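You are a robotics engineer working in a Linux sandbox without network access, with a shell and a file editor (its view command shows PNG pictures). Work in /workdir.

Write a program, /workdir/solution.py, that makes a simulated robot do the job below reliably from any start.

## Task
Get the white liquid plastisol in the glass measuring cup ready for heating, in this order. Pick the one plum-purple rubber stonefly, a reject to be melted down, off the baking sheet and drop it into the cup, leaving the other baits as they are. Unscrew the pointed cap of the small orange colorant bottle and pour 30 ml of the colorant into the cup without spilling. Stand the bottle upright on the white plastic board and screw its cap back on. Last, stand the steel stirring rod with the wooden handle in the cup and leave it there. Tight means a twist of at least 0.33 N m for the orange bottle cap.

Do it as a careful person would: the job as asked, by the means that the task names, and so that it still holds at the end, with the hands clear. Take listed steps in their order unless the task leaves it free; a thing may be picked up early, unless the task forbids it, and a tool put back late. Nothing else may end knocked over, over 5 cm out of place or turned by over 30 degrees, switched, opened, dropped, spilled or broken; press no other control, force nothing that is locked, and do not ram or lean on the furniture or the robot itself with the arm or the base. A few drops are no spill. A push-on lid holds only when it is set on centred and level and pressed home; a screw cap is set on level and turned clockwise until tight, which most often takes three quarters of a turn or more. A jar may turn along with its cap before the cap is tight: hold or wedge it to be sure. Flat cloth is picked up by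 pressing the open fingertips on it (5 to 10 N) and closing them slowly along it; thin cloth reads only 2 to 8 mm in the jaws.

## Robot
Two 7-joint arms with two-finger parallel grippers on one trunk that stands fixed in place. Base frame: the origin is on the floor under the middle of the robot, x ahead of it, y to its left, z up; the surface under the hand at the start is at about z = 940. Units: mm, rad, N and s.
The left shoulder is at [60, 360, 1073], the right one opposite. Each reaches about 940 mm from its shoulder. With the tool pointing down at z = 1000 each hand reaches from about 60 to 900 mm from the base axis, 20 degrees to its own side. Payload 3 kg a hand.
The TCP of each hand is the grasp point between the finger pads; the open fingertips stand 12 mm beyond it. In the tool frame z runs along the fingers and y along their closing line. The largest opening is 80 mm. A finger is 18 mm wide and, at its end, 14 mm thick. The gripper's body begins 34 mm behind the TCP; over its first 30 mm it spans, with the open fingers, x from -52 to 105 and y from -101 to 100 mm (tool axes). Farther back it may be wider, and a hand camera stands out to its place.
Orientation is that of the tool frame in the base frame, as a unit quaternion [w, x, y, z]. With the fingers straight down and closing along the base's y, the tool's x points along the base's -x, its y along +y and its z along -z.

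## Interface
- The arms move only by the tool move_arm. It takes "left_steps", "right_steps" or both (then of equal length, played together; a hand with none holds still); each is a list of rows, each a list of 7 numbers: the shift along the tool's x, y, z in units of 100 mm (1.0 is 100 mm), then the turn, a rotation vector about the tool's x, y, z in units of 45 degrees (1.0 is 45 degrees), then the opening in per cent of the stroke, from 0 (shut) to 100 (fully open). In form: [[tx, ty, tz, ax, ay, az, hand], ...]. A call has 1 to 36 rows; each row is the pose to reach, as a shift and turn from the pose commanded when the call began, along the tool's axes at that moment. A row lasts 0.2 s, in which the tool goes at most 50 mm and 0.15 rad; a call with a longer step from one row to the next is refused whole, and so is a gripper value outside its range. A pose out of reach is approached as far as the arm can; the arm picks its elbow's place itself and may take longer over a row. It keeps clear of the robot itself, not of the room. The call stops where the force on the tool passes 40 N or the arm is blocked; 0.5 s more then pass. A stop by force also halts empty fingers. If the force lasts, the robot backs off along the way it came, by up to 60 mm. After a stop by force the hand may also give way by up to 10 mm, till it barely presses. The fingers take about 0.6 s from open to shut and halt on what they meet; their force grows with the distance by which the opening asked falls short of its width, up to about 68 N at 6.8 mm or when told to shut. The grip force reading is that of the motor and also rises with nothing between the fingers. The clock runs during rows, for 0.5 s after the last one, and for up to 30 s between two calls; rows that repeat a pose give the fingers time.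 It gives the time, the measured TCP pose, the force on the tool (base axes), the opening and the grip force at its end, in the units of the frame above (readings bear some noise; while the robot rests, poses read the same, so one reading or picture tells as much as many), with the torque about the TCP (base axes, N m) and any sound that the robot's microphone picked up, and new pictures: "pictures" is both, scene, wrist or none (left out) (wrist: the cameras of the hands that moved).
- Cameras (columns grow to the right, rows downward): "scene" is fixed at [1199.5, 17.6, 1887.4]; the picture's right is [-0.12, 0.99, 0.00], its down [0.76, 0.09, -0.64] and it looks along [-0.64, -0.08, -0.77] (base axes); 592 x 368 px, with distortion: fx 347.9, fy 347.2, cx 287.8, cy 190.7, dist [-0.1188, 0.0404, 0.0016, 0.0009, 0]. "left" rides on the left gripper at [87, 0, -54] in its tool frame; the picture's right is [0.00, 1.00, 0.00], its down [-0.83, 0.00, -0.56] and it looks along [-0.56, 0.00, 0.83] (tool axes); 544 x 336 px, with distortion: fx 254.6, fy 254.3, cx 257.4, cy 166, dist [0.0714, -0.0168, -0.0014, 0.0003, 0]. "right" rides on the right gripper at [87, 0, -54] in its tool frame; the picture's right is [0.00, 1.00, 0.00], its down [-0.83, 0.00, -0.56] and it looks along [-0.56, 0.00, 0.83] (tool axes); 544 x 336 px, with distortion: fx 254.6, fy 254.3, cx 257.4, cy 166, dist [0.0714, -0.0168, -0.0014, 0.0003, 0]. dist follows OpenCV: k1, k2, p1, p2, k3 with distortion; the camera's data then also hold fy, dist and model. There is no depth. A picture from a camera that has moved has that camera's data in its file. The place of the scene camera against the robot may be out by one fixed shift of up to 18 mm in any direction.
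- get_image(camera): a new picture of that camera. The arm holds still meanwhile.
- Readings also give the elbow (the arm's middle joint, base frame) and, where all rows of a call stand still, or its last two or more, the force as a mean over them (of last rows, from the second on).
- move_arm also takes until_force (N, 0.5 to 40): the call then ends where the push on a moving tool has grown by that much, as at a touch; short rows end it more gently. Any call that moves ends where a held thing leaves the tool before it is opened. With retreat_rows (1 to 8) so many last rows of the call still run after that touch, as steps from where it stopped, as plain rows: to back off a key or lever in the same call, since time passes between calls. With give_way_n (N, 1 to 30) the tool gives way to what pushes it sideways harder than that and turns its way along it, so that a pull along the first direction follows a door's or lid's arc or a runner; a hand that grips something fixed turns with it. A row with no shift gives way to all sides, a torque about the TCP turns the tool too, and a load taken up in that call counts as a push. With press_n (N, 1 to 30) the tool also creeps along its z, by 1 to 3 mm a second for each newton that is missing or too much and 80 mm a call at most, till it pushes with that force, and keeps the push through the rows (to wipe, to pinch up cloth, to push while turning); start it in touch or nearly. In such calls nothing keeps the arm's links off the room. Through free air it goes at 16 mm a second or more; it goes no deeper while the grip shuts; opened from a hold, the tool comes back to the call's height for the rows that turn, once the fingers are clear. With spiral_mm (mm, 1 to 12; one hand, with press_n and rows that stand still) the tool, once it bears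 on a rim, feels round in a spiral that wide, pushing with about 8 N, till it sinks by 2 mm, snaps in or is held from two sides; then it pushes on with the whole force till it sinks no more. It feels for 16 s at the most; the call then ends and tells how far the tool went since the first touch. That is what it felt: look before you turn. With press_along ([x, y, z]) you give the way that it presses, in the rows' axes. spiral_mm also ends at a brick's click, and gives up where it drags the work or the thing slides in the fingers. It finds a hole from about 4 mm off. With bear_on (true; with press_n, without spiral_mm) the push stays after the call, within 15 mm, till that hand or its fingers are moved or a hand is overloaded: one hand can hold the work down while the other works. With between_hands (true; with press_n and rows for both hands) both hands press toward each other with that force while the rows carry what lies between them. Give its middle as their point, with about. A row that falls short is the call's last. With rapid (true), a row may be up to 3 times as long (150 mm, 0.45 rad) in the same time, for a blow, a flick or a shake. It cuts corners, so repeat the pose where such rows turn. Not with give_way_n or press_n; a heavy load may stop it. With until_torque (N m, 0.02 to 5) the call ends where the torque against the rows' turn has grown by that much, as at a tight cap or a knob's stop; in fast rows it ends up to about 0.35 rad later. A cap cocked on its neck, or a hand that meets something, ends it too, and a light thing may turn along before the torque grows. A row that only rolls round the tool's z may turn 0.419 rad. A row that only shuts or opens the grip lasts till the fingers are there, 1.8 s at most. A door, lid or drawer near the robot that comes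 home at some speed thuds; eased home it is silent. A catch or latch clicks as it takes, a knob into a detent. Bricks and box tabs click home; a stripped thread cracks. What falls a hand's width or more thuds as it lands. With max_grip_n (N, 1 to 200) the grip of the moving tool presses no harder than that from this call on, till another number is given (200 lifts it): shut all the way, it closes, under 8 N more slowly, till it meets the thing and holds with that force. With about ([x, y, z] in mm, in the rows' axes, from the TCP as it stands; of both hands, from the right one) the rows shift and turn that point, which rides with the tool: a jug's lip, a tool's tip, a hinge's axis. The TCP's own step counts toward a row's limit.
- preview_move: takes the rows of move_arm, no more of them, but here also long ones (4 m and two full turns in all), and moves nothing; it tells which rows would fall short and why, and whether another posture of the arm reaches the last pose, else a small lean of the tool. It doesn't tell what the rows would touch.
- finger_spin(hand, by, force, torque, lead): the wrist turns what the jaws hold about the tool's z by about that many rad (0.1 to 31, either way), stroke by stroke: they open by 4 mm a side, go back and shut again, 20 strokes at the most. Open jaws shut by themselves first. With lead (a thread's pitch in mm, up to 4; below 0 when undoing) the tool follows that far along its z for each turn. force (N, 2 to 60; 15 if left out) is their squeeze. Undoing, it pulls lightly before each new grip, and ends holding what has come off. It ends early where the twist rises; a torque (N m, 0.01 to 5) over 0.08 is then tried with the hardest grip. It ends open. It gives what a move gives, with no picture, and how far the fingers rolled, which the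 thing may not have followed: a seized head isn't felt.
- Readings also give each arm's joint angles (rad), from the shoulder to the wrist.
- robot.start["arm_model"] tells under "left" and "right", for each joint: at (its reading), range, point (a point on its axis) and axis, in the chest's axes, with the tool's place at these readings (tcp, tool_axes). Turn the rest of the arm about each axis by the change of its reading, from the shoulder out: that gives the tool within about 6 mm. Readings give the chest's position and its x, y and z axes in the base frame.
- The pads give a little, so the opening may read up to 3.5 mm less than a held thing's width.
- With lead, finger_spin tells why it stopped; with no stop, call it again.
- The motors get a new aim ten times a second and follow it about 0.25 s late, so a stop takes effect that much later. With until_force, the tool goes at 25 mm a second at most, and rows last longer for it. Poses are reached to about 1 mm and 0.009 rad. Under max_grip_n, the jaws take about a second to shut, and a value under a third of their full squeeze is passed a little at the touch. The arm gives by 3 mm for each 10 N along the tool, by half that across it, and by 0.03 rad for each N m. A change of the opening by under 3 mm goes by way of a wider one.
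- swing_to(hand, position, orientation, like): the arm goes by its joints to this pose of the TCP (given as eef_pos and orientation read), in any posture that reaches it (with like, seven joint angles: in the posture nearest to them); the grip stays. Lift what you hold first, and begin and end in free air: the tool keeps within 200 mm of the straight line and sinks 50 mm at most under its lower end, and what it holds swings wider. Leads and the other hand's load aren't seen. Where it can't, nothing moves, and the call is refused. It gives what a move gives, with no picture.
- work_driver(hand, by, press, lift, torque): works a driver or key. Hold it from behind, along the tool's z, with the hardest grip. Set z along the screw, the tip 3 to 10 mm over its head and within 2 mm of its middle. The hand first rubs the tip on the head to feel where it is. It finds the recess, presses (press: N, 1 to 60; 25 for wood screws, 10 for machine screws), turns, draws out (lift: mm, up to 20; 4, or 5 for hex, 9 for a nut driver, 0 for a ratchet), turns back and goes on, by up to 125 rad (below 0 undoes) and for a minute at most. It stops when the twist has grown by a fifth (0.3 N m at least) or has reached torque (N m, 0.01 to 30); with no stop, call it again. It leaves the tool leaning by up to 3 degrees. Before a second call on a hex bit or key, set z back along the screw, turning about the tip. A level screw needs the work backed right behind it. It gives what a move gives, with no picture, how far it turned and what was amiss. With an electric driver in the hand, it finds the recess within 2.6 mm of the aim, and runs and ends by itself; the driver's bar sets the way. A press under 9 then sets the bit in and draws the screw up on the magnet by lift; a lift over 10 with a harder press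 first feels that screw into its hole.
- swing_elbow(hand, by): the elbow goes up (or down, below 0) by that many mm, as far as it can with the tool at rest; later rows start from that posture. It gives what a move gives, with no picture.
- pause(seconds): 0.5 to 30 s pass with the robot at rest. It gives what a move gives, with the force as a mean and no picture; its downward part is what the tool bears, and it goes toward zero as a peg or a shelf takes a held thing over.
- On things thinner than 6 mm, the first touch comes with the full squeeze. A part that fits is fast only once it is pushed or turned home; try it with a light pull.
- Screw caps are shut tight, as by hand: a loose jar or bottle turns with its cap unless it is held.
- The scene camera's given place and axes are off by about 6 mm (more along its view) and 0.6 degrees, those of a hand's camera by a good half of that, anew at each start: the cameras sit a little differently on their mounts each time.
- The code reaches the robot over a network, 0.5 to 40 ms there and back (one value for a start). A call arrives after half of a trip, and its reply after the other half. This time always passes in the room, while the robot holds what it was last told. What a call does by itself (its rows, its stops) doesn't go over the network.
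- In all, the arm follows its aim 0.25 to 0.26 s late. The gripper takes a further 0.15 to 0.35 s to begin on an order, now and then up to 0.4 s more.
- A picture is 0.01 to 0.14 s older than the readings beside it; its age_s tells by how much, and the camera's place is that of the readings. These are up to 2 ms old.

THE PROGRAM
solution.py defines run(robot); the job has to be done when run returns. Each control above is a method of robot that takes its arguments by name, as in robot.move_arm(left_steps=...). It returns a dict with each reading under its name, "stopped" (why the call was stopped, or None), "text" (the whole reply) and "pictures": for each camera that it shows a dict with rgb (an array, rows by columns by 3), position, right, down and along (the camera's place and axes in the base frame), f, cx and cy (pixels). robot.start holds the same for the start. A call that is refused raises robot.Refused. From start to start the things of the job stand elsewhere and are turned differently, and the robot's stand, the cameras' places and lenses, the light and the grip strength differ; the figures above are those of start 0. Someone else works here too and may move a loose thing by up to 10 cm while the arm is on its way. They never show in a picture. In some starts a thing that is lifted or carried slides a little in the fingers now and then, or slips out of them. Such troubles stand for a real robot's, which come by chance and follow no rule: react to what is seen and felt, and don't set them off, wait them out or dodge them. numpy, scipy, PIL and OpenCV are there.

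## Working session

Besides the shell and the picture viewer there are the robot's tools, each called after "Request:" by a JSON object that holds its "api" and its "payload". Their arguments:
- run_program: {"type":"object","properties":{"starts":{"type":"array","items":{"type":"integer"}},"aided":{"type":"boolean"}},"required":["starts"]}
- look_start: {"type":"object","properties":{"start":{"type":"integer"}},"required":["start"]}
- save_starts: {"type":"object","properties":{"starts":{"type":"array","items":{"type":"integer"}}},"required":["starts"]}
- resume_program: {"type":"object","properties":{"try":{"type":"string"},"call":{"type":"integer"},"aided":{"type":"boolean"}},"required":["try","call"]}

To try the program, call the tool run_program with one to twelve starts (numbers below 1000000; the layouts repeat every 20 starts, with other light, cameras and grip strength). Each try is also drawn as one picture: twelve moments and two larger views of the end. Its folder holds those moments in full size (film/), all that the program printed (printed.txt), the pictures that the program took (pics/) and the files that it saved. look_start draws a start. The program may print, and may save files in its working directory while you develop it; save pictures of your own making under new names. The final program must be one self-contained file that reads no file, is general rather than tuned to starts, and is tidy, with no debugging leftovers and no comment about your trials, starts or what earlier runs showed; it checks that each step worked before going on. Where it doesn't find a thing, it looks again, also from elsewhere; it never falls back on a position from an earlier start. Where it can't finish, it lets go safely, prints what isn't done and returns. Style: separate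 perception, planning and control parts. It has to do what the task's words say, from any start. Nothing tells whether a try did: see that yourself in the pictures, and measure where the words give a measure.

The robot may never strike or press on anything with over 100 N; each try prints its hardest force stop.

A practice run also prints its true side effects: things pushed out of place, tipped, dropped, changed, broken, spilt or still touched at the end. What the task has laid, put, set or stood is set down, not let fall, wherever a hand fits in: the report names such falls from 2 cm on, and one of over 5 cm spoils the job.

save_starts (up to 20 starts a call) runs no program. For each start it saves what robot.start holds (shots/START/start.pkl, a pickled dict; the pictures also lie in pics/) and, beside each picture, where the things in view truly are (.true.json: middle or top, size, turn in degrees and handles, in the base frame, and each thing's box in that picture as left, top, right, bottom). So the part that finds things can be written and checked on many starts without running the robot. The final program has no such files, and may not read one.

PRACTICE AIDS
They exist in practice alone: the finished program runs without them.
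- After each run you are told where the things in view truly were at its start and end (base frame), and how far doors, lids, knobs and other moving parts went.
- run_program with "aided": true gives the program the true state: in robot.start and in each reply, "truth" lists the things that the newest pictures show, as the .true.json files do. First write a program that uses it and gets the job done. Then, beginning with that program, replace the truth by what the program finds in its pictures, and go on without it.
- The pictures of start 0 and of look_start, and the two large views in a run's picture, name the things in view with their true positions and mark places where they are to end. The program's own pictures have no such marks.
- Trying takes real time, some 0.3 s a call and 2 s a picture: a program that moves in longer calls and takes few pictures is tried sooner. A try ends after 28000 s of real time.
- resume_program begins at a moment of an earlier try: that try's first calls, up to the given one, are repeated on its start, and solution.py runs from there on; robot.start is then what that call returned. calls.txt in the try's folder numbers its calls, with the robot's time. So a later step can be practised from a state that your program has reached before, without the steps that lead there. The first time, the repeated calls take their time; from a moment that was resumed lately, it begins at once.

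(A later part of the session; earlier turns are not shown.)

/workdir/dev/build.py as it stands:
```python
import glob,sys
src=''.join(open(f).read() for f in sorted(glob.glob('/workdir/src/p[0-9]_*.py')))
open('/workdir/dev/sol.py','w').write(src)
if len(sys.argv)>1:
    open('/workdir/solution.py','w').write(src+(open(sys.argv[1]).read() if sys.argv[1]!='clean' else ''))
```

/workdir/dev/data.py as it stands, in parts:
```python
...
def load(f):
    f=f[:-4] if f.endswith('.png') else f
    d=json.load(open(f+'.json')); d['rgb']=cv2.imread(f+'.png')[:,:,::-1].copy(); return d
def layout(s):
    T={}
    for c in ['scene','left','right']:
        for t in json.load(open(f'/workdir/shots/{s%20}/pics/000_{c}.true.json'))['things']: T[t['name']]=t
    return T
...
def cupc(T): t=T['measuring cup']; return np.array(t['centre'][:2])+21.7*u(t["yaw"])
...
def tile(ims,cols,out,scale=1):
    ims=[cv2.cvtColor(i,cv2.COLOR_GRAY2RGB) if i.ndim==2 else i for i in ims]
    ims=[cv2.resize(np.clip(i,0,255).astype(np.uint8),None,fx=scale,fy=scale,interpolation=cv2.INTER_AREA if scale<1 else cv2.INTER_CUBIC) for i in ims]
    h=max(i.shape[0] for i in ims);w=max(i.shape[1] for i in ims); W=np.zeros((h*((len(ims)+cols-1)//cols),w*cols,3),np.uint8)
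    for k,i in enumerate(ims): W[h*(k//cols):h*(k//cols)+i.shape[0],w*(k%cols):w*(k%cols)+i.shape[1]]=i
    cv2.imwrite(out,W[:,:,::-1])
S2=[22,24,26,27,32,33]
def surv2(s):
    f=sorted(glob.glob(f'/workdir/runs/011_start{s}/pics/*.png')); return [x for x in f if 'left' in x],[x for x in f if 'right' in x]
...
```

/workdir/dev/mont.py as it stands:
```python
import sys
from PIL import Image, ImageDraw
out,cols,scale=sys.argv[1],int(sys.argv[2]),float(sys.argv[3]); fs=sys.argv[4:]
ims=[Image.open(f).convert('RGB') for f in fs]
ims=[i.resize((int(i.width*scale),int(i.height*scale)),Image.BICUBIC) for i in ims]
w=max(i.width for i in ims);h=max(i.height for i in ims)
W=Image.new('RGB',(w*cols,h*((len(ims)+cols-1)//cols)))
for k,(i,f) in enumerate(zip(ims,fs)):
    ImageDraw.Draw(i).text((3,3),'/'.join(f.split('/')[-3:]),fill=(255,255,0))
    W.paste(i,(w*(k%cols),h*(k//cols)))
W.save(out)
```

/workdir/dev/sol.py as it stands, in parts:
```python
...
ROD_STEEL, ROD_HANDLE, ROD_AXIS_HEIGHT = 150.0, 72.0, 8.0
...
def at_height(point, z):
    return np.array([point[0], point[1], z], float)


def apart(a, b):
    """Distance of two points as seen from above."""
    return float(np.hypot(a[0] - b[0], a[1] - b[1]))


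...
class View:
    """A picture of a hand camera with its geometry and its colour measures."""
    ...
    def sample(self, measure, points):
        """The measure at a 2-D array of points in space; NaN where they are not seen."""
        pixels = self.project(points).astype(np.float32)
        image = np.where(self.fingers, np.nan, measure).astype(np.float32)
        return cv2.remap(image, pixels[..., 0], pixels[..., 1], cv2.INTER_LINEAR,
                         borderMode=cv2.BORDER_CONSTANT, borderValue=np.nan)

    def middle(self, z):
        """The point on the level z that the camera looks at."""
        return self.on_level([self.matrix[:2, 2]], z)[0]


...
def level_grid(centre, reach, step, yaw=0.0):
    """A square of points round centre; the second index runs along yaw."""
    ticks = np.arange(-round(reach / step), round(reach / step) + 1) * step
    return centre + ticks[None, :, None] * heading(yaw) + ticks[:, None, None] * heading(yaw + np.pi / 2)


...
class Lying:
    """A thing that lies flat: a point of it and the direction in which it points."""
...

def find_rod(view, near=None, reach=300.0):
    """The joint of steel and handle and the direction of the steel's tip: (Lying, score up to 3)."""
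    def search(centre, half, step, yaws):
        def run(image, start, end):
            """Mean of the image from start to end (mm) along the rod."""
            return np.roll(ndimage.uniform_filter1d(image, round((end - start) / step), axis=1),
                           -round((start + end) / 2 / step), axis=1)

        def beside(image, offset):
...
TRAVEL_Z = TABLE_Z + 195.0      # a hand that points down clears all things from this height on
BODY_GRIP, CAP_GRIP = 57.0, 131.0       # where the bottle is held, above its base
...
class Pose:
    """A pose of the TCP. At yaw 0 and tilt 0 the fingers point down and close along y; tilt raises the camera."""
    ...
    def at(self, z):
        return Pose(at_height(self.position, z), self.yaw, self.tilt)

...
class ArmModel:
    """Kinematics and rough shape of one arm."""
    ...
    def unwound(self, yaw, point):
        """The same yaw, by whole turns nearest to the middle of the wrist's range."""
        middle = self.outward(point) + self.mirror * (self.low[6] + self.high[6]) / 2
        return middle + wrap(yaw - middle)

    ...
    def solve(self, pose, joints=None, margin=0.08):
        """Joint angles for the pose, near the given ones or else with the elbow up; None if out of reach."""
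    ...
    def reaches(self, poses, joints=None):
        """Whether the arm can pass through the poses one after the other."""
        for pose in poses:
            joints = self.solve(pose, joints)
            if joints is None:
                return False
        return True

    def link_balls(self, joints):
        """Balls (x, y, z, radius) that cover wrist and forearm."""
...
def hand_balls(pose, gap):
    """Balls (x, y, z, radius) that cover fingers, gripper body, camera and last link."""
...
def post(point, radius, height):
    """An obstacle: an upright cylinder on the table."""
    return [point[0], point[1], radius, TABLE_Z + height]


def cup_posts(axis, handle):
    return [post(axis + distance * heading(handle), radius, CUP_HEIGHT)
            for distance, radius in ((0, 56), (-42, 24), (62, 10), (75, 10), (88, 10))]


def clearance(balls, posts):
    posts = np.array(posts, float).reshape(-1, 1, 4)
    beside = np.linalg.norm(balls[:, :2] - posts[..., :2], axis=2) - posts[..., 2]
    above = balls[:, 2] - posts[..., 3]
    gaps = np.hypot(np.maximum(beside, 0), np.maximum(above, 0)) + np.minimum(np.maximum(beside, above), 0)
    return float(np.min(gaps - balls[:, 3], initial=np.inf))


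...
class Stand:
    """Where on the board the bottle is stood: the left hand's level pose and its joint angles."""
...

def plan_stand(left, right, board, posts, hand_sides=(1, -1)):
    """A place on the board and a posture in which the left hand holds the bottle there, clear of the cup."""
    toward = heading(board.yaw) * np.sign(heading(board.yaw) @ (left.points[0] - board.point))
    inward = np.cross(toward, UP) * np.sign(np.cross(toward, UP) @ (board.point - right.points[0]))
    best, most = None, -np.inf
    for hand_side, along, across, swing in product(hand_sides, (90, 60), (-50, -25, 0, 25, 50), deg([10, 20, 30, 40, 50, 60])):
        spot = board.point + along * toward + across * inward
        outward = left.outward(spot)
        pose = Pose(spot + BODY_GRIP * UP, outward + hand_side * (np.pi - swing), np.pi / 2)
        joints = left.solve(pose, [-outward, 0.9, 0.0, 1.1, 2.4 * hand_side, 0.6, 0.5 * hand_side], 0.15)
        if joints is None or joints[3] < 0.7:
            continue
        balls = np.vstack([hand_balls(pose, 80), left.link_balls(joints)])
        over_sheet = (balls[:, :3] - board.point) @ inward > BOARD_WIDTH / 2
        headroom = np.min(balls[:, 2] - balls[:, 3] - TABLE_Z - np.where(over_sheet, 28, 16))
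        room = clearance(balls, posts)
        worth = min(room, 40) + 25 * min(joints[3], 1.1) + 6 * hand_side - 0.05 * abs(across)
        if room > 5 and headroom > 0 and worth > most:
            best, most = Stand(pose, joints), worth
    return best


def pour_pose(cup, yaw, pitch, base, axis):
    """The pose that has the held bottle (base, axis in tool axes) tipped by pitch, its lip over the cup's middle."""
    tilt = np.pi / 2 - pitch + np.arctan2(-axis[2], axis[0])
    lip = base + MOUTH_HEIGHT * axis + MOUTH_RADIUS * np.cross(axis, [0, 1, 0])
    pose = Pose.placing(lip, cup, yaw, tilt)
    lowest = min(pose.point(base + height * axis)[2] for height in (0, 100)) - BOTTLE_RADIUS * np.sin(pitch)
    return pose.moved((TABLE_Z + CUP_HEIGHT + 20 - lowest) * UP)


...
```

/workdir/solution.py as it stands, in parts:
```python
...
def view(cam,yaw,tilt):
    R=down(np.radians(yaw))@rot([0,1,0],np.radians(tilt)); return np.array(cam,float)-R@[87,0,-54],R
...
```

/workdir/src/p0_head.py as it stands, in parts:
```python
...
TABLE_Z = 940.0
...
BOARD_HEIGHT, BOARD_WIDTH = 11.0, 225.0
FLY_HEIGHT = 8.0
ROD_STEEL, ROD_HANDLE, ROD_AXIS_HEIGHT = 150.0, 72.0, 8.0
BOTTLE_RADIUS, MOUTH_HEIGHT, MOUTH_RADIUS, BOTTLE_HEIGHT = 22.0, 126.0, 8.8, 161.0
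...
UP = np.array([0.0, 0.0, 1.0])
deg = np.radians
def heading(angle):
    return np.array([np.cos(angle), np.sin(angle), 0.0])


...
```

View /tmp/m.png

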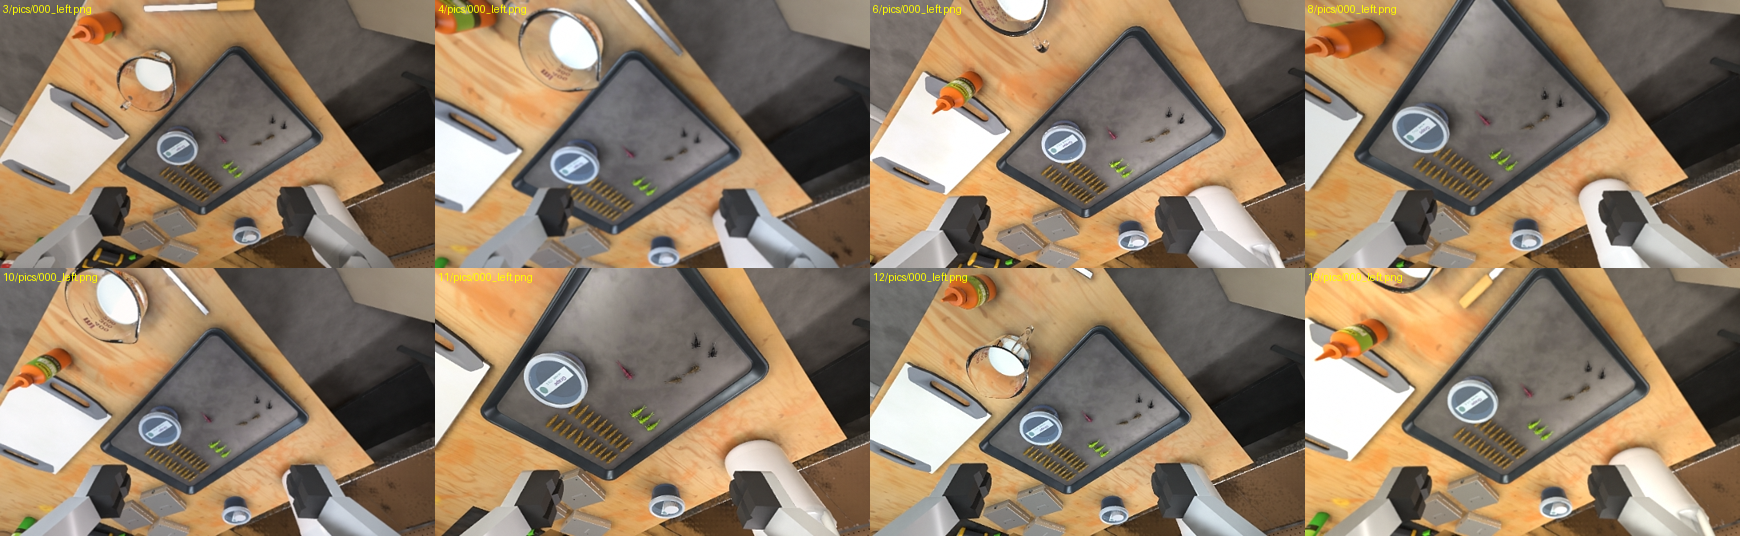

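```bash
cd /workdir; python3 - <<'E'
import re
s=open('src/p2_plan.py').read()
old=s[s.index('def plan_stand'):s.index('def pour_pose')]
new='''def plan_stand(left, right, board, posts, hand_sides=(1, -1)):
    """A place on the board and a posture in which the left hand holds the bottle there, clear of the cup."""
    toward = heading(board.yaw) * np.sign(heading(board.yaw) @ (left.points[0] - board.point))
    inward = np.cross(toward, UP) * np.sign(np.cross(toward, UP) @ (board.point - right.points[0]))
    best, most = None, -np.inf
    for hand_side, along, across, swing in product(hand_sides, (90, 60), (-50, -25, 0, 25, 50), deg([10, 20, 30, 40, 50, 60])):
        spot = board.point + along * toward + across * inward
        outward = left.outward(spot)
        pose = Pose(spot + BODY_GRIP * UP, outward + hand_side * (np.pi - swing), np.pi / 2)
        joints = left.solve(pose, [-outward, 0.9, 0.0, 1.1, 2.4 * hand_side, 0.6, 0.5 * hand_side], 0.15)
        if joints is None or joints[3] < 0.7:
            continue
        links = left.link_balls(joints)
        over_sheet = (links[:, :3] - board.point) @ inward > BOARD_WIDTH / 2
        headroom = np.min(links[:, 2] - links[:, 3] - TABLE_Z - np.where(over_sheet, SHEET_RIM, BOARD_HEIGHT))
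        room = clearance(np.vstack([hand_balls(pose, 80), links]), posts)
        worth = min(room, 40) + 25 * min(joints[3], 1.1) + 6 * hand_side - 0.05 * abs(across)
        if room > 0 and headroom > 0 and worth > most:
            best, most = Stand(pose, joints), worth
            DEBUG(room, headroom)
    return best


'''
s=s.replace(old,new); open('src/p2_plan.py','w').write(s)
s=open('src/p0_head.py').read()
s=s.replace("FLY_HEIGHT = 8.0\n","SHEET_RIM, FLY_HEIGHT = 25.0, 8.0\n"); open('src/p0_head.py','w').write(s)
E
python3 dev/build.py; cat > dev/k3.py <<'E'
import sys,pickle,time; sys.path.insert(0,'/workdir/dev')
from data import *
import sol; from sol import *
np.set_printoptions(precision=2,suppress=True,linewidth=160)
last=[0]
sol.DEBUG=lambda *a: last.__setitem__(0,a)
for s in range(20):
    st=pickle.load(open(f'/workdir/shots/{s}/start.pkl','rb')); T=layout(s)
    L,R=ArmModel(st,'left'),ArmModel(st,'right'); c=np.r_[cupc(T),940]; h=deg(T['measuring cup']['yaw']+180)
    tub=np.array(T['plum stonefly']['centre'][:2])+[-1,-128]
    posts=cup_posts(c,h)+[post(tub,57,65)]
    b=Lying(np.r_[T['white board']['top'][:2],951],deg(-45)); t=time.time()
    p=plan_stand(L,R,b,posts)
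    print(s,p and (p.pose.position.round(),round(np.degrees(p.pose.yaw)),p.joints),np.round(last[0]),'%.1f'%(time.time()-t))
E
python3 dev/k3.py
```

```text
0 (array([ 771., -219., 1008.]), 131, array([ 0.68,  1.09, -0.  ,  0.84,  2.68,  0.4 ,  0.43])) [46. 47.] 2.0
1 (array([ 717., -202., 1008.]), 119, array([0.63, 0.83, 0.04, 1.32, 2.48, 0.68, 0.51])) [31. 45.] 1.9
2 (array([ 679., -197., 1008.]), 118, array([0.64, 0.72, 0.06, 1.5 , 2.52, 0.74, 0.45])) [55. 47.] 1.6
3 None [55. 47.] 1.2
4 (array([ 714., -233., 1008.]), 118, array([0.68, 0.9 , 0.03, 1.19, 2.45, 0.63, 0.56])) [54. 44.] 1.3
5 (array([ 700., -220., 1008.]), 118, array([0.66, 0.83, 0.04, 1.33, 2.48, 0.68, 0.51])) [48. 45.] 1.3
6 (array([ 679., -197., 1008.]), 118, array([0.64, 0.73, 0.06, 1.5 , 2.52, 0.74, 0.45])) [54. 47.] 1.4
7 (array([ 736., -184., 1008.]), 121, array([0.61, 0.84, 0.04, 1.3 , 2.48, 0.67, 0.52])) [46. 45.] 1.3
8 (array([ 696., -181., 1008.]), 120, array([0.61, 0.73, 0.05, 1.49, 2.52, 0.74, 0.45])) [40. 47.] 1.1
9 (array([ 700., -149., 1008.]), 122, array([0.57, 0.68, 0.06, 1.58, 2.53, 0.77, 0.42])) [41. 47.] 1.0
10 (array([ 714., -233., 1008.]), 118, array([0.68, 0.91, 0.03, 1.19, 2.45, 0.63, 0.56])) [54. 44.] 1.4
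11 (array([ 678., -198., 1008.]), 118, array([0.64, 0.72, 0.06, 1.5 , 2.52, 0.74, 0.45])) [56. 47.] 1.1
12 (array([ 678., -127., 1008.]), -168, array([ 0.87,  0.72, -0.01,  1.55, -1.91,  1.19, -0.8 ])) [53.  5.] 1.2
13 (array([ 714., -162., 1008.]), 121, array([0.58, 0.74, 0.05, 1.47, 2.51, 0.73, 0.46])) [69. 46.] 1.5
14 (array([ 700., -149., 1008.]), 122, array([0.57, 0.68, 0.06, 1.58, 2.53, 0.77, 0.42])) [49. 47.] 1.6
15 (array([ 753., -166., 1008.]), 123, array([0.58, 0.85, 0.04, 1.28, 2.47, 0.66, 0.53])) [42. 45.] 1.6
16 (array([ 700., -220., 1008.]), 118, array([0.66, 0.83, 0.04, 1.33, 2.48, 0.68, 0.51])) [49. 45.] 1.6
17 (array([ 701., -219., 1008.]), 118, array([0.66, 0.83, 0.04, 1.33, 2.48, 0.68, 0.51])) [40. 45.] 1.1
18 (array([ 736., -255., 1008.]), 118, array([0.71, 1.06, 0.  , 0.93, 2.37, 0.55, 0.69])) [12. 41.] 1.8
19 (array([ 700., -220., 1008.]), 118, array([0.66, 0.83, 0.04, 1.33, 2.48, 0.68, 0.51])) [49. 45.] 1.2
```

```bash
cd /workdir; cat > dev/k4.py <<'E'
import sys,pickle,time; sys.path.insert(0,'/workdir/dev')
from data import *
import sol; from sol import *
np.set_printoptions(precision=2,suppress=True,linewidth=160)
for s in (3,12,18):
    st=pickle.load(open(f'/workdir/shots/{s}/start.pkl','rb')); T=layout(s)
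    left,right=ArmModel(st,'left'),ArmModel(st,'right'); c=np.r_[cupc(T),940]; h=deg(T['measuring cup']['yaw']+180)
    tub=np.array(T['plum stonefly']['centre'][:2])+[-1,-128]
    posts=cup_posts(c,h)+[post(tub,57,65)]
    board=Lying(np.r_[T['white board']['top'][:2],951],deg(-45))
    toward=heading(deg(135)); inward=heading(deg(45)); res=[]
    for hs,along,across,sw in product((1,-1),(100,80,60,30),(-65,-50,-25,0,25,50,65),range(0,90,10)):
        spot=board.point+along*toward+across*inward; o=left.outward(spot)
        pose=Pose(spot+57*UP,o+hs*(np.pi-deg(sw)),np.pi/2)
        j=left.solve(pose,[-o,0.9,0,1.1,2.4*hs,0.6,0.5*hs],0.1)
        if j is None: continue
        links=left.link_balls(j); hb=hand_balls(pose,80)
        res.append((hs,along,across,sw,clearance(hb,posts),clearance(links,posts),np.min(links[:,2]-links[:,3]-940),j))
    for hs in (1,-1):
        rr=sorted([r for r in res if r[0]==hs],key=lambda r:-min(r[4],r[5]))[:7]
        for r in rr: print(s,r[:4],np.round(r[4:7]),r[7])
print(left.low,left.high)
E
python3 dev/k4.py
```

```text
3 (1, 60, -65, 10) [ 6. 26. 58.] [0.8  1.06 0.   0.9  2.7  0.42 0.41]
3 (1, 80, -65, 10) [ 1. 13. 60.] [0.78 0.94 0.02 1.1  2.75 0.5  0.33]
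3 (1, 60, -50, 10) [-5. 23. 58.] [0.79 1.05 0.   0.9  2.7  0.42 0.4 ]
3 (1, 80, -50, 10) [-6. 10. 60.] [0.77 0.94 0.02 1.1  2.75 0.5  0.33]
3 (1, 60, -50, 30) [-5. -6. 46.] [0.73 1.08 0.01 0.93 2.13 0.71 0.88]
3 (1, 60, -65, 30) [-9.  3. 46.] [0.74 1.08 0.01 0.92 2.13 0.71 0.88]
3 (1, 100, -65, 60) [ -8. -13.  35.] [ 0.62  1.21 -0.02  0.74  1.72  1.27  1.17]
3 (-1, 100, -65, 60) [126. 105. -28.] [ 1.    1.21  0.02  0.74 -1.72  1.27 -1.17]
3 (-1, 100, -50, 60) [117.  96. -28.] [ 0.98  1.21  0.02  0.74 -1.72  1.27 -1.17]
3 (-1, 100, -65, 50) [116.  83.  -9.] [ 0.97  1.03  0.01  1.03 -1.85  1.11 -1.01]
3 (-1, 100, -25, 60) [104.  80. -28.] [ 0.95  1.21  0.02  0.74 -1.72  1.27 -1.17]
3 (-1, 80, -65, 50) [131.  78. -20.] [ 0.95  1.15  0.02  0.83 -1.83  1.08 -1.1 ]
3 (-1, 100, -50, 50) [108.  73.  -9.] [ 0.95  1.03  0.01  1.03 -1.85  1.11 -1.01]
3 (-1, 80, -50, 50) [123.  69. -19.] [ 0.94  1.15  0.02  0.83 -1.83  1.08 -1.1 ]
12 (1, 30, -65, 60) [40. 44. 40.] [ 0.55  1.02 -0.01  1.06  1.74  1.3   1.04]
12 (1, 60, -65, 70) [37. 39. 39.] [ 0.51  1.03 -0.01  1.04  1.63  1.49  1.07]
12 (1, 30, -50, 60) [30. 43. 40.] [ 0.53  1.02 -0.01  1.06  1.74  1.3   1.04]
12 (1, 60, -50, 70) [28. 29. 39.] [ 0.49  1.04 -0.01  1.03  1.63  1.49  1.07]
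12 (1, 30, -65, 50) [32. 28. 45.] [0.58 0.9  0.   1.25 1.88 1.14 0.92]
12 (1, 30, -65, 40) [44. 24. 49.] [0.61 0.83 0.02 1.36 2.05 0.98 0.8 ]
12 (1, 80, -65, 80) [52. 22. 37.] [ 0.48  1.13 -0.01  0.88  1.53  1.66  1.13]
12 (-1, 100, -65, 80) [159. 165. -14.] [ 1.02  1.02  0.01  1.06 -1.53  1.67 -1.06]
12 (-1, 80, -65, 80) [175. 159. -23.] [ 1.02  1.13  0.01  0.88 -1.54  1.66 -1.13]
12 (-1, 100, -50, 80) [152. 156. -15.] [ 1.01  1.03  0.01  1.06 -1.53  1.67 -1.06]
12 (-1, 80, -50, 80) [168. 150. -23.] [ 1.    1.13  0.01  0.87 -1.54  1.66 -1.13]
12 (-1, 80, -65, 70) [161. 148.  -8.] [ 1.    0.95  0.01  1.19 -1.63  1.5  -1.  ]
12 (-1, 100, -65, 70) [145. 152.  -2.] [ 1.    0.87  0.01  1.31 -1.63  1.5  -0.95]
12 (-1, 60, -65, 70) [177. 145. -15.] [ 0.99  1.03  0.01  1.04 -1.63  1.49 -1.07]
18 (1, 60, 65, 10) [18. 24. 58.] [ 0.67  1.1  -0.    0.82  2.67  0.39  0.44]
18 (1, 60, -65, 40) [27. 17. 40.] [ 0.71  1.16 -0.02  0.8   1.94  0.88  1.05]
18 (1, 60, -65, 30) [37. 17. 46.] [0.74 1.08 0.01 0.92 2.13 0.71 0.88]
18 (1, 60, -50, 40) [15. 17. 40.] [ 0.7   1.16 -0.02  0.81  1.94  0.88  1.05]
18 (1, 60, -25, 20) [13. 16. 52.] [0.74 1.05 0.   0.94 2.37 0.56 0.68]
18 (1, 60, -50, 30) [41. 13. 46.] [0.73 1.08 0.01 0.92 2.13 0.71 0.88]
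18 (1, 60, 0, 20) [22. 12. 52.] [0.71 1.06 0.   0.93 2.37 0.55 0.69]
18 (-1, 100, -65, 60) [141.  66. -28.] [ 1.    1.21  0.02  0.73 -1.72  1.27 -1.18]
18 (-1, 100, -50, 60) [134.  57. -28.] [ 0.98  1.21  0.02  0.74 -1.72  1.27 -1.18]
18 (-1, 100, -65, 50) [127.  44.  -9.] [ 0.97  1.04  0.01  1.03 -1.85  1.11 -1.01]
18 (-1, 100, -25, 60) [124.  41. -28.] [ 0.95  1.21  0.02  0.73 -1.72  1.27 -1.18]
18 (-1, 80, -65, 50) [144.  39. -20.] [ 0.95  1.16  0.02  0.82 -1.82  1.08 -1.1 ]
18 (-1, 100, -50, 50) [121.  34.  -9.] [ 0.95  1.03  0.01  1.03 -1.85  1.11 -1.01]
18 (-1, 80, -50, 50) [139.  31. -20.] [ 0.94  1.16  0.02  0.82 -1.83  1.08 -1.1 ]
[-2.86 -1.73 -2.86  0.1  -2.86 -0.58 -3.65] [2.86 1.73 2.86 3.04 2.86 3.12 2.08]
```

```bash
cd /workdir; sed -i 's/for s in (3,12,18)/for s in (3,)/; s/key=lambda r:-min(r\[4\],r\[5\]))\[:7\]/key=lambda r:-min(r[4],r[5],r[6]))[:14]/; s/range(0,90,10)/range(-10,90,5)/' dev/k4.py; python3 dev/k4.py; python3 dev/mont.py /tmp/m.png 2 1.6 runs/009_start0/film/$(ls runs/009_start0/film | tail -1) runs/009_start0/film/$(ls runs/009_start0/film | sed -n 9p); ls runs/009_start0/film
```

```text
3 (1, 60, -65, 10) [ 6. 26. 58.] [0.8  1.06 0.   0.9  2.7  0.42 0.41]
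3 (1, 80, -65, 10) [ 1. 13. 60.] [0.78 0.94 0.02 1.1  2.75 0.5  0.33]
3 (1, 60, -50, 10) [-5. 23. 58.] [0.79 1.05 0.   0.9  2.7  0.42 0.4 ]
3 (1, 80, -50, 10) [-6. 10. 60.] [0.77 0.94 0.02 1.1  2.75 0.5  0.33]
3 (1, 60, -50, 30) [-5. -6. 46.] [0.73 1.08 0.01 0.93 2.13 0.71 0.88]
3 (1, 60, -65, 35) [10. -7. 43.] [ 0.73  1.11 -0.01  0.88  2.03  0.8   0.96]
3 (1, 60, -65, 30) [-9.  3. 46.] [0.74 1.08 0.01 0.92 2.13 0.71 0.88]
3 (1, 80, -50, 55) [-11. -12.  34.] [ 0.63  1.28 -0.03  0.62  1.75  1.16  1.21]
3 (1, 60, -65, 15) [-13.  31.  55.] [0.79 1.05 0.01 0.93 2.52 0.48 0.55]
3 (1, 100, -65, 60) [ -8. -13.  35.] [ 0.62  1.21 -0.02  0.74  1.72  1.27  1.17]
3 (1, 60, -25, 25) [-14. -10.  49.] [0.72 1.06 0.   0.95 2.25 0.63 0.78]
3 (1, 60, -65, 40) [ 27. -14.  40.] [ 0.71  1.16 -0.02  0.81  1.94  0.88  1.05]
3 (1, 80, -65, 15) [-15.  19.  57.] [0.77 0.94 0.03 1.11 2.58 0.55 0.47]
3 (1, 60, -65, 45) [ 18. -16.  36.] [ 0.7   1.24 -0.04  0.68  1.86  0.97  1.14]
3 (-1, 100, -65, 35) [97. 24. 16.] [ 0.93  0.91 -0.02  1.22 -2.11  0.86 -0.8 ]
3 (-1, 100, -50, 35) [88. 14. 16.] [ 0.91  0.91 -0.02  1.22 -2.11  0.86 -0.8 ]
3 (-1, 80, -50, 35) [105.  17.   8.] [ 0.9   1.   -0.02  1.07 -2.07  0.83 -0.87]
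3 (-1, 80, -65, 35) [112.  27.   8.] [ 0.91  1.   -0.02  1.07 -2.07  0.83 -0.87]
3 (-1, 80, -65, 30) [107.   7.  17.] [ 0.89  0.97 -0.02  1.1  -2.18  0.75 -0.79]
3 (-1, 100, -50, 40) [94. 34.  7.] [ 0.92  0.94 -0.02  1.18 -2.01  0.94 -0.87]
3 (-1, 100, -25, 40) [80. 17.  7.] [ 0.9   0.94 -0.02  1.17 -2.01  0.94 -0.88]
3 (-1, 100, -65, 40) [103.  44.   7.] [ 0.94  0.94 -0.02  1.17 -2.01  0.94 -0.88]
3 (-1, 60, -65, 30) [121.   8.   7.] [ 0.88  1.08 -0.01  0.92 -2.13  0.71 -0.88]
3 (-1, 100, -65, 30) [92.  4. 25.] [ 0.9   0.89 -0.02  1.25 -2.22  0.79 -0.73]
3 (-1, 80, -25, 35) [92.  1.  8.] [ 0.87  1.   -0.02  1.07 -2.07  0.83 -0.87]
3 (-1, 100, 0, 40) [70.  1.  7.] [ 0.87  0.94 -0.02  1.17 -2.01  0.94 -0.88]
3 (-1, 100, -50, 45) [101.  54.  -1.] [ 0.94  0.98 -0.    1.12 -1.93  1.02 -0.94]
3 (-1, 100, -25, 45) [86. 38. -1.] [ 0.91  0.98 -0.    1.11 -1.93  1.02 -0.94]
[-2.86 -1.73 -2.86  0.1  -2.86 -0.58 -3.65] [2.86 1.73 2.86 3.04 2.86 3.12 2.08]
00_63s.png
01_96s.png
02_126s.png
03_157s.png
04_187s.png
05_198s.png
06_263s.png
07_293s.png
08_324s.png
09_339s.png
10_379s.png
11_379s.png
```

```bash
cd /workdir; python3 - <<'E'
s=open('src/p2_plan.py').read()
old=s[s.index('def plan_stand'):s.index('def pour_pose')]
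new='''def plan_stand(left, right, board, posts, hand_sides=(1, -1)):
    """A place on the board and a posture in which the left hand holds the bottle there, clear of the cup; or None."""
    toward = heading(board.yaw) * np.sign(heading(board.yaw) @ (left.points[0] - board.point))
    inward = np.cross(toward, UP) * np.sign(np.cross(toward, UP) @ (board.point - right.points[0]))
    best, most = None, -np.inf
    for hand_side, along, across, swing in product(hand_sides, (95, 60, 30), (-65, -35, 0, 35, 65), deg(np.arange(10, 71, 5))):
        spot = board.point + along * toward + across * inward
        outward = left.outward(spot)
        pose = Pose(spot + BODY_GRIP * UP, outward + hand_side * (np.pi - swing), np.pi / 2)
        room = clearance(hand_balls(pose, 80), posts)
        joints = left.solve(pose, [-outward, 0.9, 0.0, 1.1, 2.4 * hand_side, 0.6, 0.5 * hand_side], 0.15) if room > 0 else None
        if joints is None or joints[3] < 0.75:
            continue
        links = left.link_balls(joints)
        over_sheet = (links[:, :3] - board.point) @ inward > BOARD_WIDTH / 2
        headroom = np.min(links[:, 2] - links[:, 3] - TABLE_Z - np.where(over_sheet, SHEET_RIM, BOARD_HEIGHT))
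        room = min(room, clearance(links, posts), headroom)
        worth = min(room, 40) + 25 * min(joints[3], 1.2) + 3 * hand_side - 0.08 * abs(across) + 0.02 * along
        if room > 0 and worth > most:
            best, most = Stand(pose, joints), worth
            DEBUG(room, headroom)
    return best


'''
s=s.replace(old,new)
s=s.rstrip('\n')+'''


def plan_rod_shift(model, rod, gap, posts, free_table):
    """For a rod whose handle lies too near the cup: (grip on the steel, pose to lay it down, how it then lies), or None."""
    def grip_on(lying, ahead, flip=0.0):
        point = at_height(lying.point + ahead * heading(lying.yaw), TABLE_Z + 15)
        return Pose(point, model.unwound(lying.yaw + flip, point))

    def room(pose):
        return clearance(hand_balls(pose, gap), posts)

    ahead, flip = max(product(range(20, 136, 15), (0.0, np.pi)),
                      key=lambda way: min(room(grip_on(rod, *way)), 15) - 0.02 * abs(way[0] - 60) - 0.1 * way[1])
    grip = grip_on(rod, ahead, flip)
    if room(grip) < 0:
        return None
    options = []
    for yaw in deg(np.arange(-180, 180, 20)):
        joints = level_grid(rod.point, 420.0, 20.0).reshape(-1, 3)
        line = np.arange(-ROD_HANDLE, ROD_STEEL + 1, 10.0)[:, None] * heading(yaw)
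        margins = free_table(joints[:, None] + line).min(axis=1)
        for joint, margin in zip(joints[margins > 12], margins[margins > 12]):
            laid = Lying(joint, yaw)
            place = grip_on(laid, ahead, flip)
            least = min(margin, room(place), room(grip_on(laid, -42)))
            options.append((min(least, 30) - 3 * abs(place.yaw - grip.yaw) - 0.02 * apart(joint, rod.point), least, place, laid))
    for _, least, place, laid in sorted(options, key=lambda option: -option[0])[:40]:
        if least > 5 and all(model.reaches([pose.at(TRAVEL_Z), pose]) for pose in (place, grip_on(laid, -42))):
            return grip, place, laid
    return None


'''
open('src/p2_plan.py','w').write(s)
s=open('src/p1_see.py').read()
s=s.replace('''def find_rod(view''','''def find_free_table(view):
    """A function that tells for points how far the bare wood of the table reaches round them."""
    step, centre = 4.0, view.middle(TABLE_Z)
    grid = level_grid(centre, 400.0, step)
    redness = view.sample(view.redness, grid)
    wood = (view.sample(view.saturation, grid) > 0.22) & (redness > 0.07) & (redness < 0.42)
    reach = ndimage.distance_transform_edt(np.pad(ndimage.binary_closing(wood), 1))[1:-1, 1:-1] * step
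    DEBUG(view, wood)
    return lambda points: ndimage.map_coordinates(reach, [(points[..., k] - grid[0, 0, k]) / step for k in (1, 0)], order=1)


def find_rod(view''')
open('src/p1_see.py','w').write(s)
E
python3 dev/build.py; python3 dev/k3.py | cut -c1-150
cat > dev/k5.py <<'E'
import sys,pickle,time; sys.path.insert(0,'/workdir/dev')
from data import *
import sol; from sol import *
ims=[]
sol.DEBUG=lambda v,w: ims.extend([v.rgb, w[::-1].T[::-1]*255.])
for s in S2:
    L,R=surv2(s)
    for f in (R[0],):
        find_free_table(View(load(f),0,np.zeros(6)))
tile([cv2.resize(i.astype(np.float32),None,fx=336/i.shape[0],fy=336/i.shape[0]) for i in ims],4,'/tmp/m.png',0.7)
E
python3 dev/k5.py
```

```text
0 (array([ 760., -230., 1008.]), 125, array([0.69, 1.07, 0.  , 0.89, 2.51, 0.47, 0.58])) [40. 44.] 5.3
1 (array([ 721., -241., 1008.]), 118, array([0.69, 0.95, 0.02, 1.12, 2.43, 0.61, 0.6 ])) [43. 43.] 2.8
2 (array([ 676., -194., 1008.]), 123, array([0.65, 0.7 , 0.06, 1.53, 2.67, 0.7 , 0.33])) [49. 49.] 3.1
3 (array([ 686., -255., 1008.]), -189, array([ 0.89,  0.93, -0.02,  1.18, -2.1 ,  0.85, -0.82])) [3. 3.] 5.1
4 (array([ 711., -230., 1008.]), 123, array([0.69, 0.88, 0.04, 1.22, 2.6 , 0.59, 0.43])) [47. 47.] 6.0
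5 (array([ 700., -220., 1008.]), 123, array([0.67, 0.82, 0.05, 1.32, 2.63, 0.63, 0.39])) [41. 48.] 2.6
6 (array([ 676., -194., 1008.]), 118, array([0.63, 0.71, 0.06, 1.52, 2.52, 0.75, 0.44])) [47. 47.] 3.2
7 (array([ 736., -184., 1008.]), 121, array([0.61, 0.84, 0.04, 1.3 , 2.48, 0.67, 0.52])) [45. 45.] 3.7
8 (array([ 700., -170., 1008.]), 125, array([0.61, 0.71, 0.06, 1.51, 2.66, 0.7 , 0.34])) [42. 49.] 3.3
9 (array([ 700., -149., 1008.]), 122, array([0.57, 0.68, 0.06, 1.58, 2.53, 0.77, 0.42])) [41. 47.] 2.5
10 (array([ 711., -230., 1008.]), 123, array([0.69, 0.88, 0.04, 1.22, 2.6 , 0.59, 0.43])) [47. 47.] 7.2
11 (array([ 675., -195., 1008.]), 123, array([0.65, 0.7 , 0.06, 1.53, 2.67, 0.7 , 0.33])) [49. 49.] 3.0
12 (array([ 675., -216., 1008.]), 82, array([ 0.56,  0.96, -0.  ,  1.17,  1.8 ,  1.22,  0.98])) [32. 32.] 1.8
13 (array([ 711., -159., 1008.]), 126, array([0.59, 0.72, 0.06, 1.5 , 2.66, 0.7 , 0.34])) [48. 48.] 3.6
14 (array([ 700., -149., 1008.]), 122, array([0.57, 0.68, 0.06, 1.58, 2.53, 0.77, 0.42])) [47. 47.] 1.7
15 (array([ 736., -184., 1008.]), 116, array([0.6 , 0.85, 0.03, 1.3 , 2.35, 0.73, 0.62])) [38. 43.] 2.4
16 (array([ 700., -220., 1008.]), 123, array([0.67, 0.82, 0.05, 1.32, 2.63, 0.63, 0.39])) [48. 48.] 2.5
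17 (array([ 701., -219., 1008.]), 118, array([0.66, 0.83, 0.04, 1.33, 2.48, 0.68, 0.51])) [40. 45.] 2.2
18 (array([ 690., -301., 1008.]), 109, array([0.76, 1.06, 0.  , 0.94, 2.24, 0.63, 0.79])) [20. 38.] 4.8
19 (array([ 700., -220., 1008.]), 123, array([0.67, 0.82, 0.05, 1.33, 2.63, 0.63, 0.39])) [48. 48.] 2.5
```

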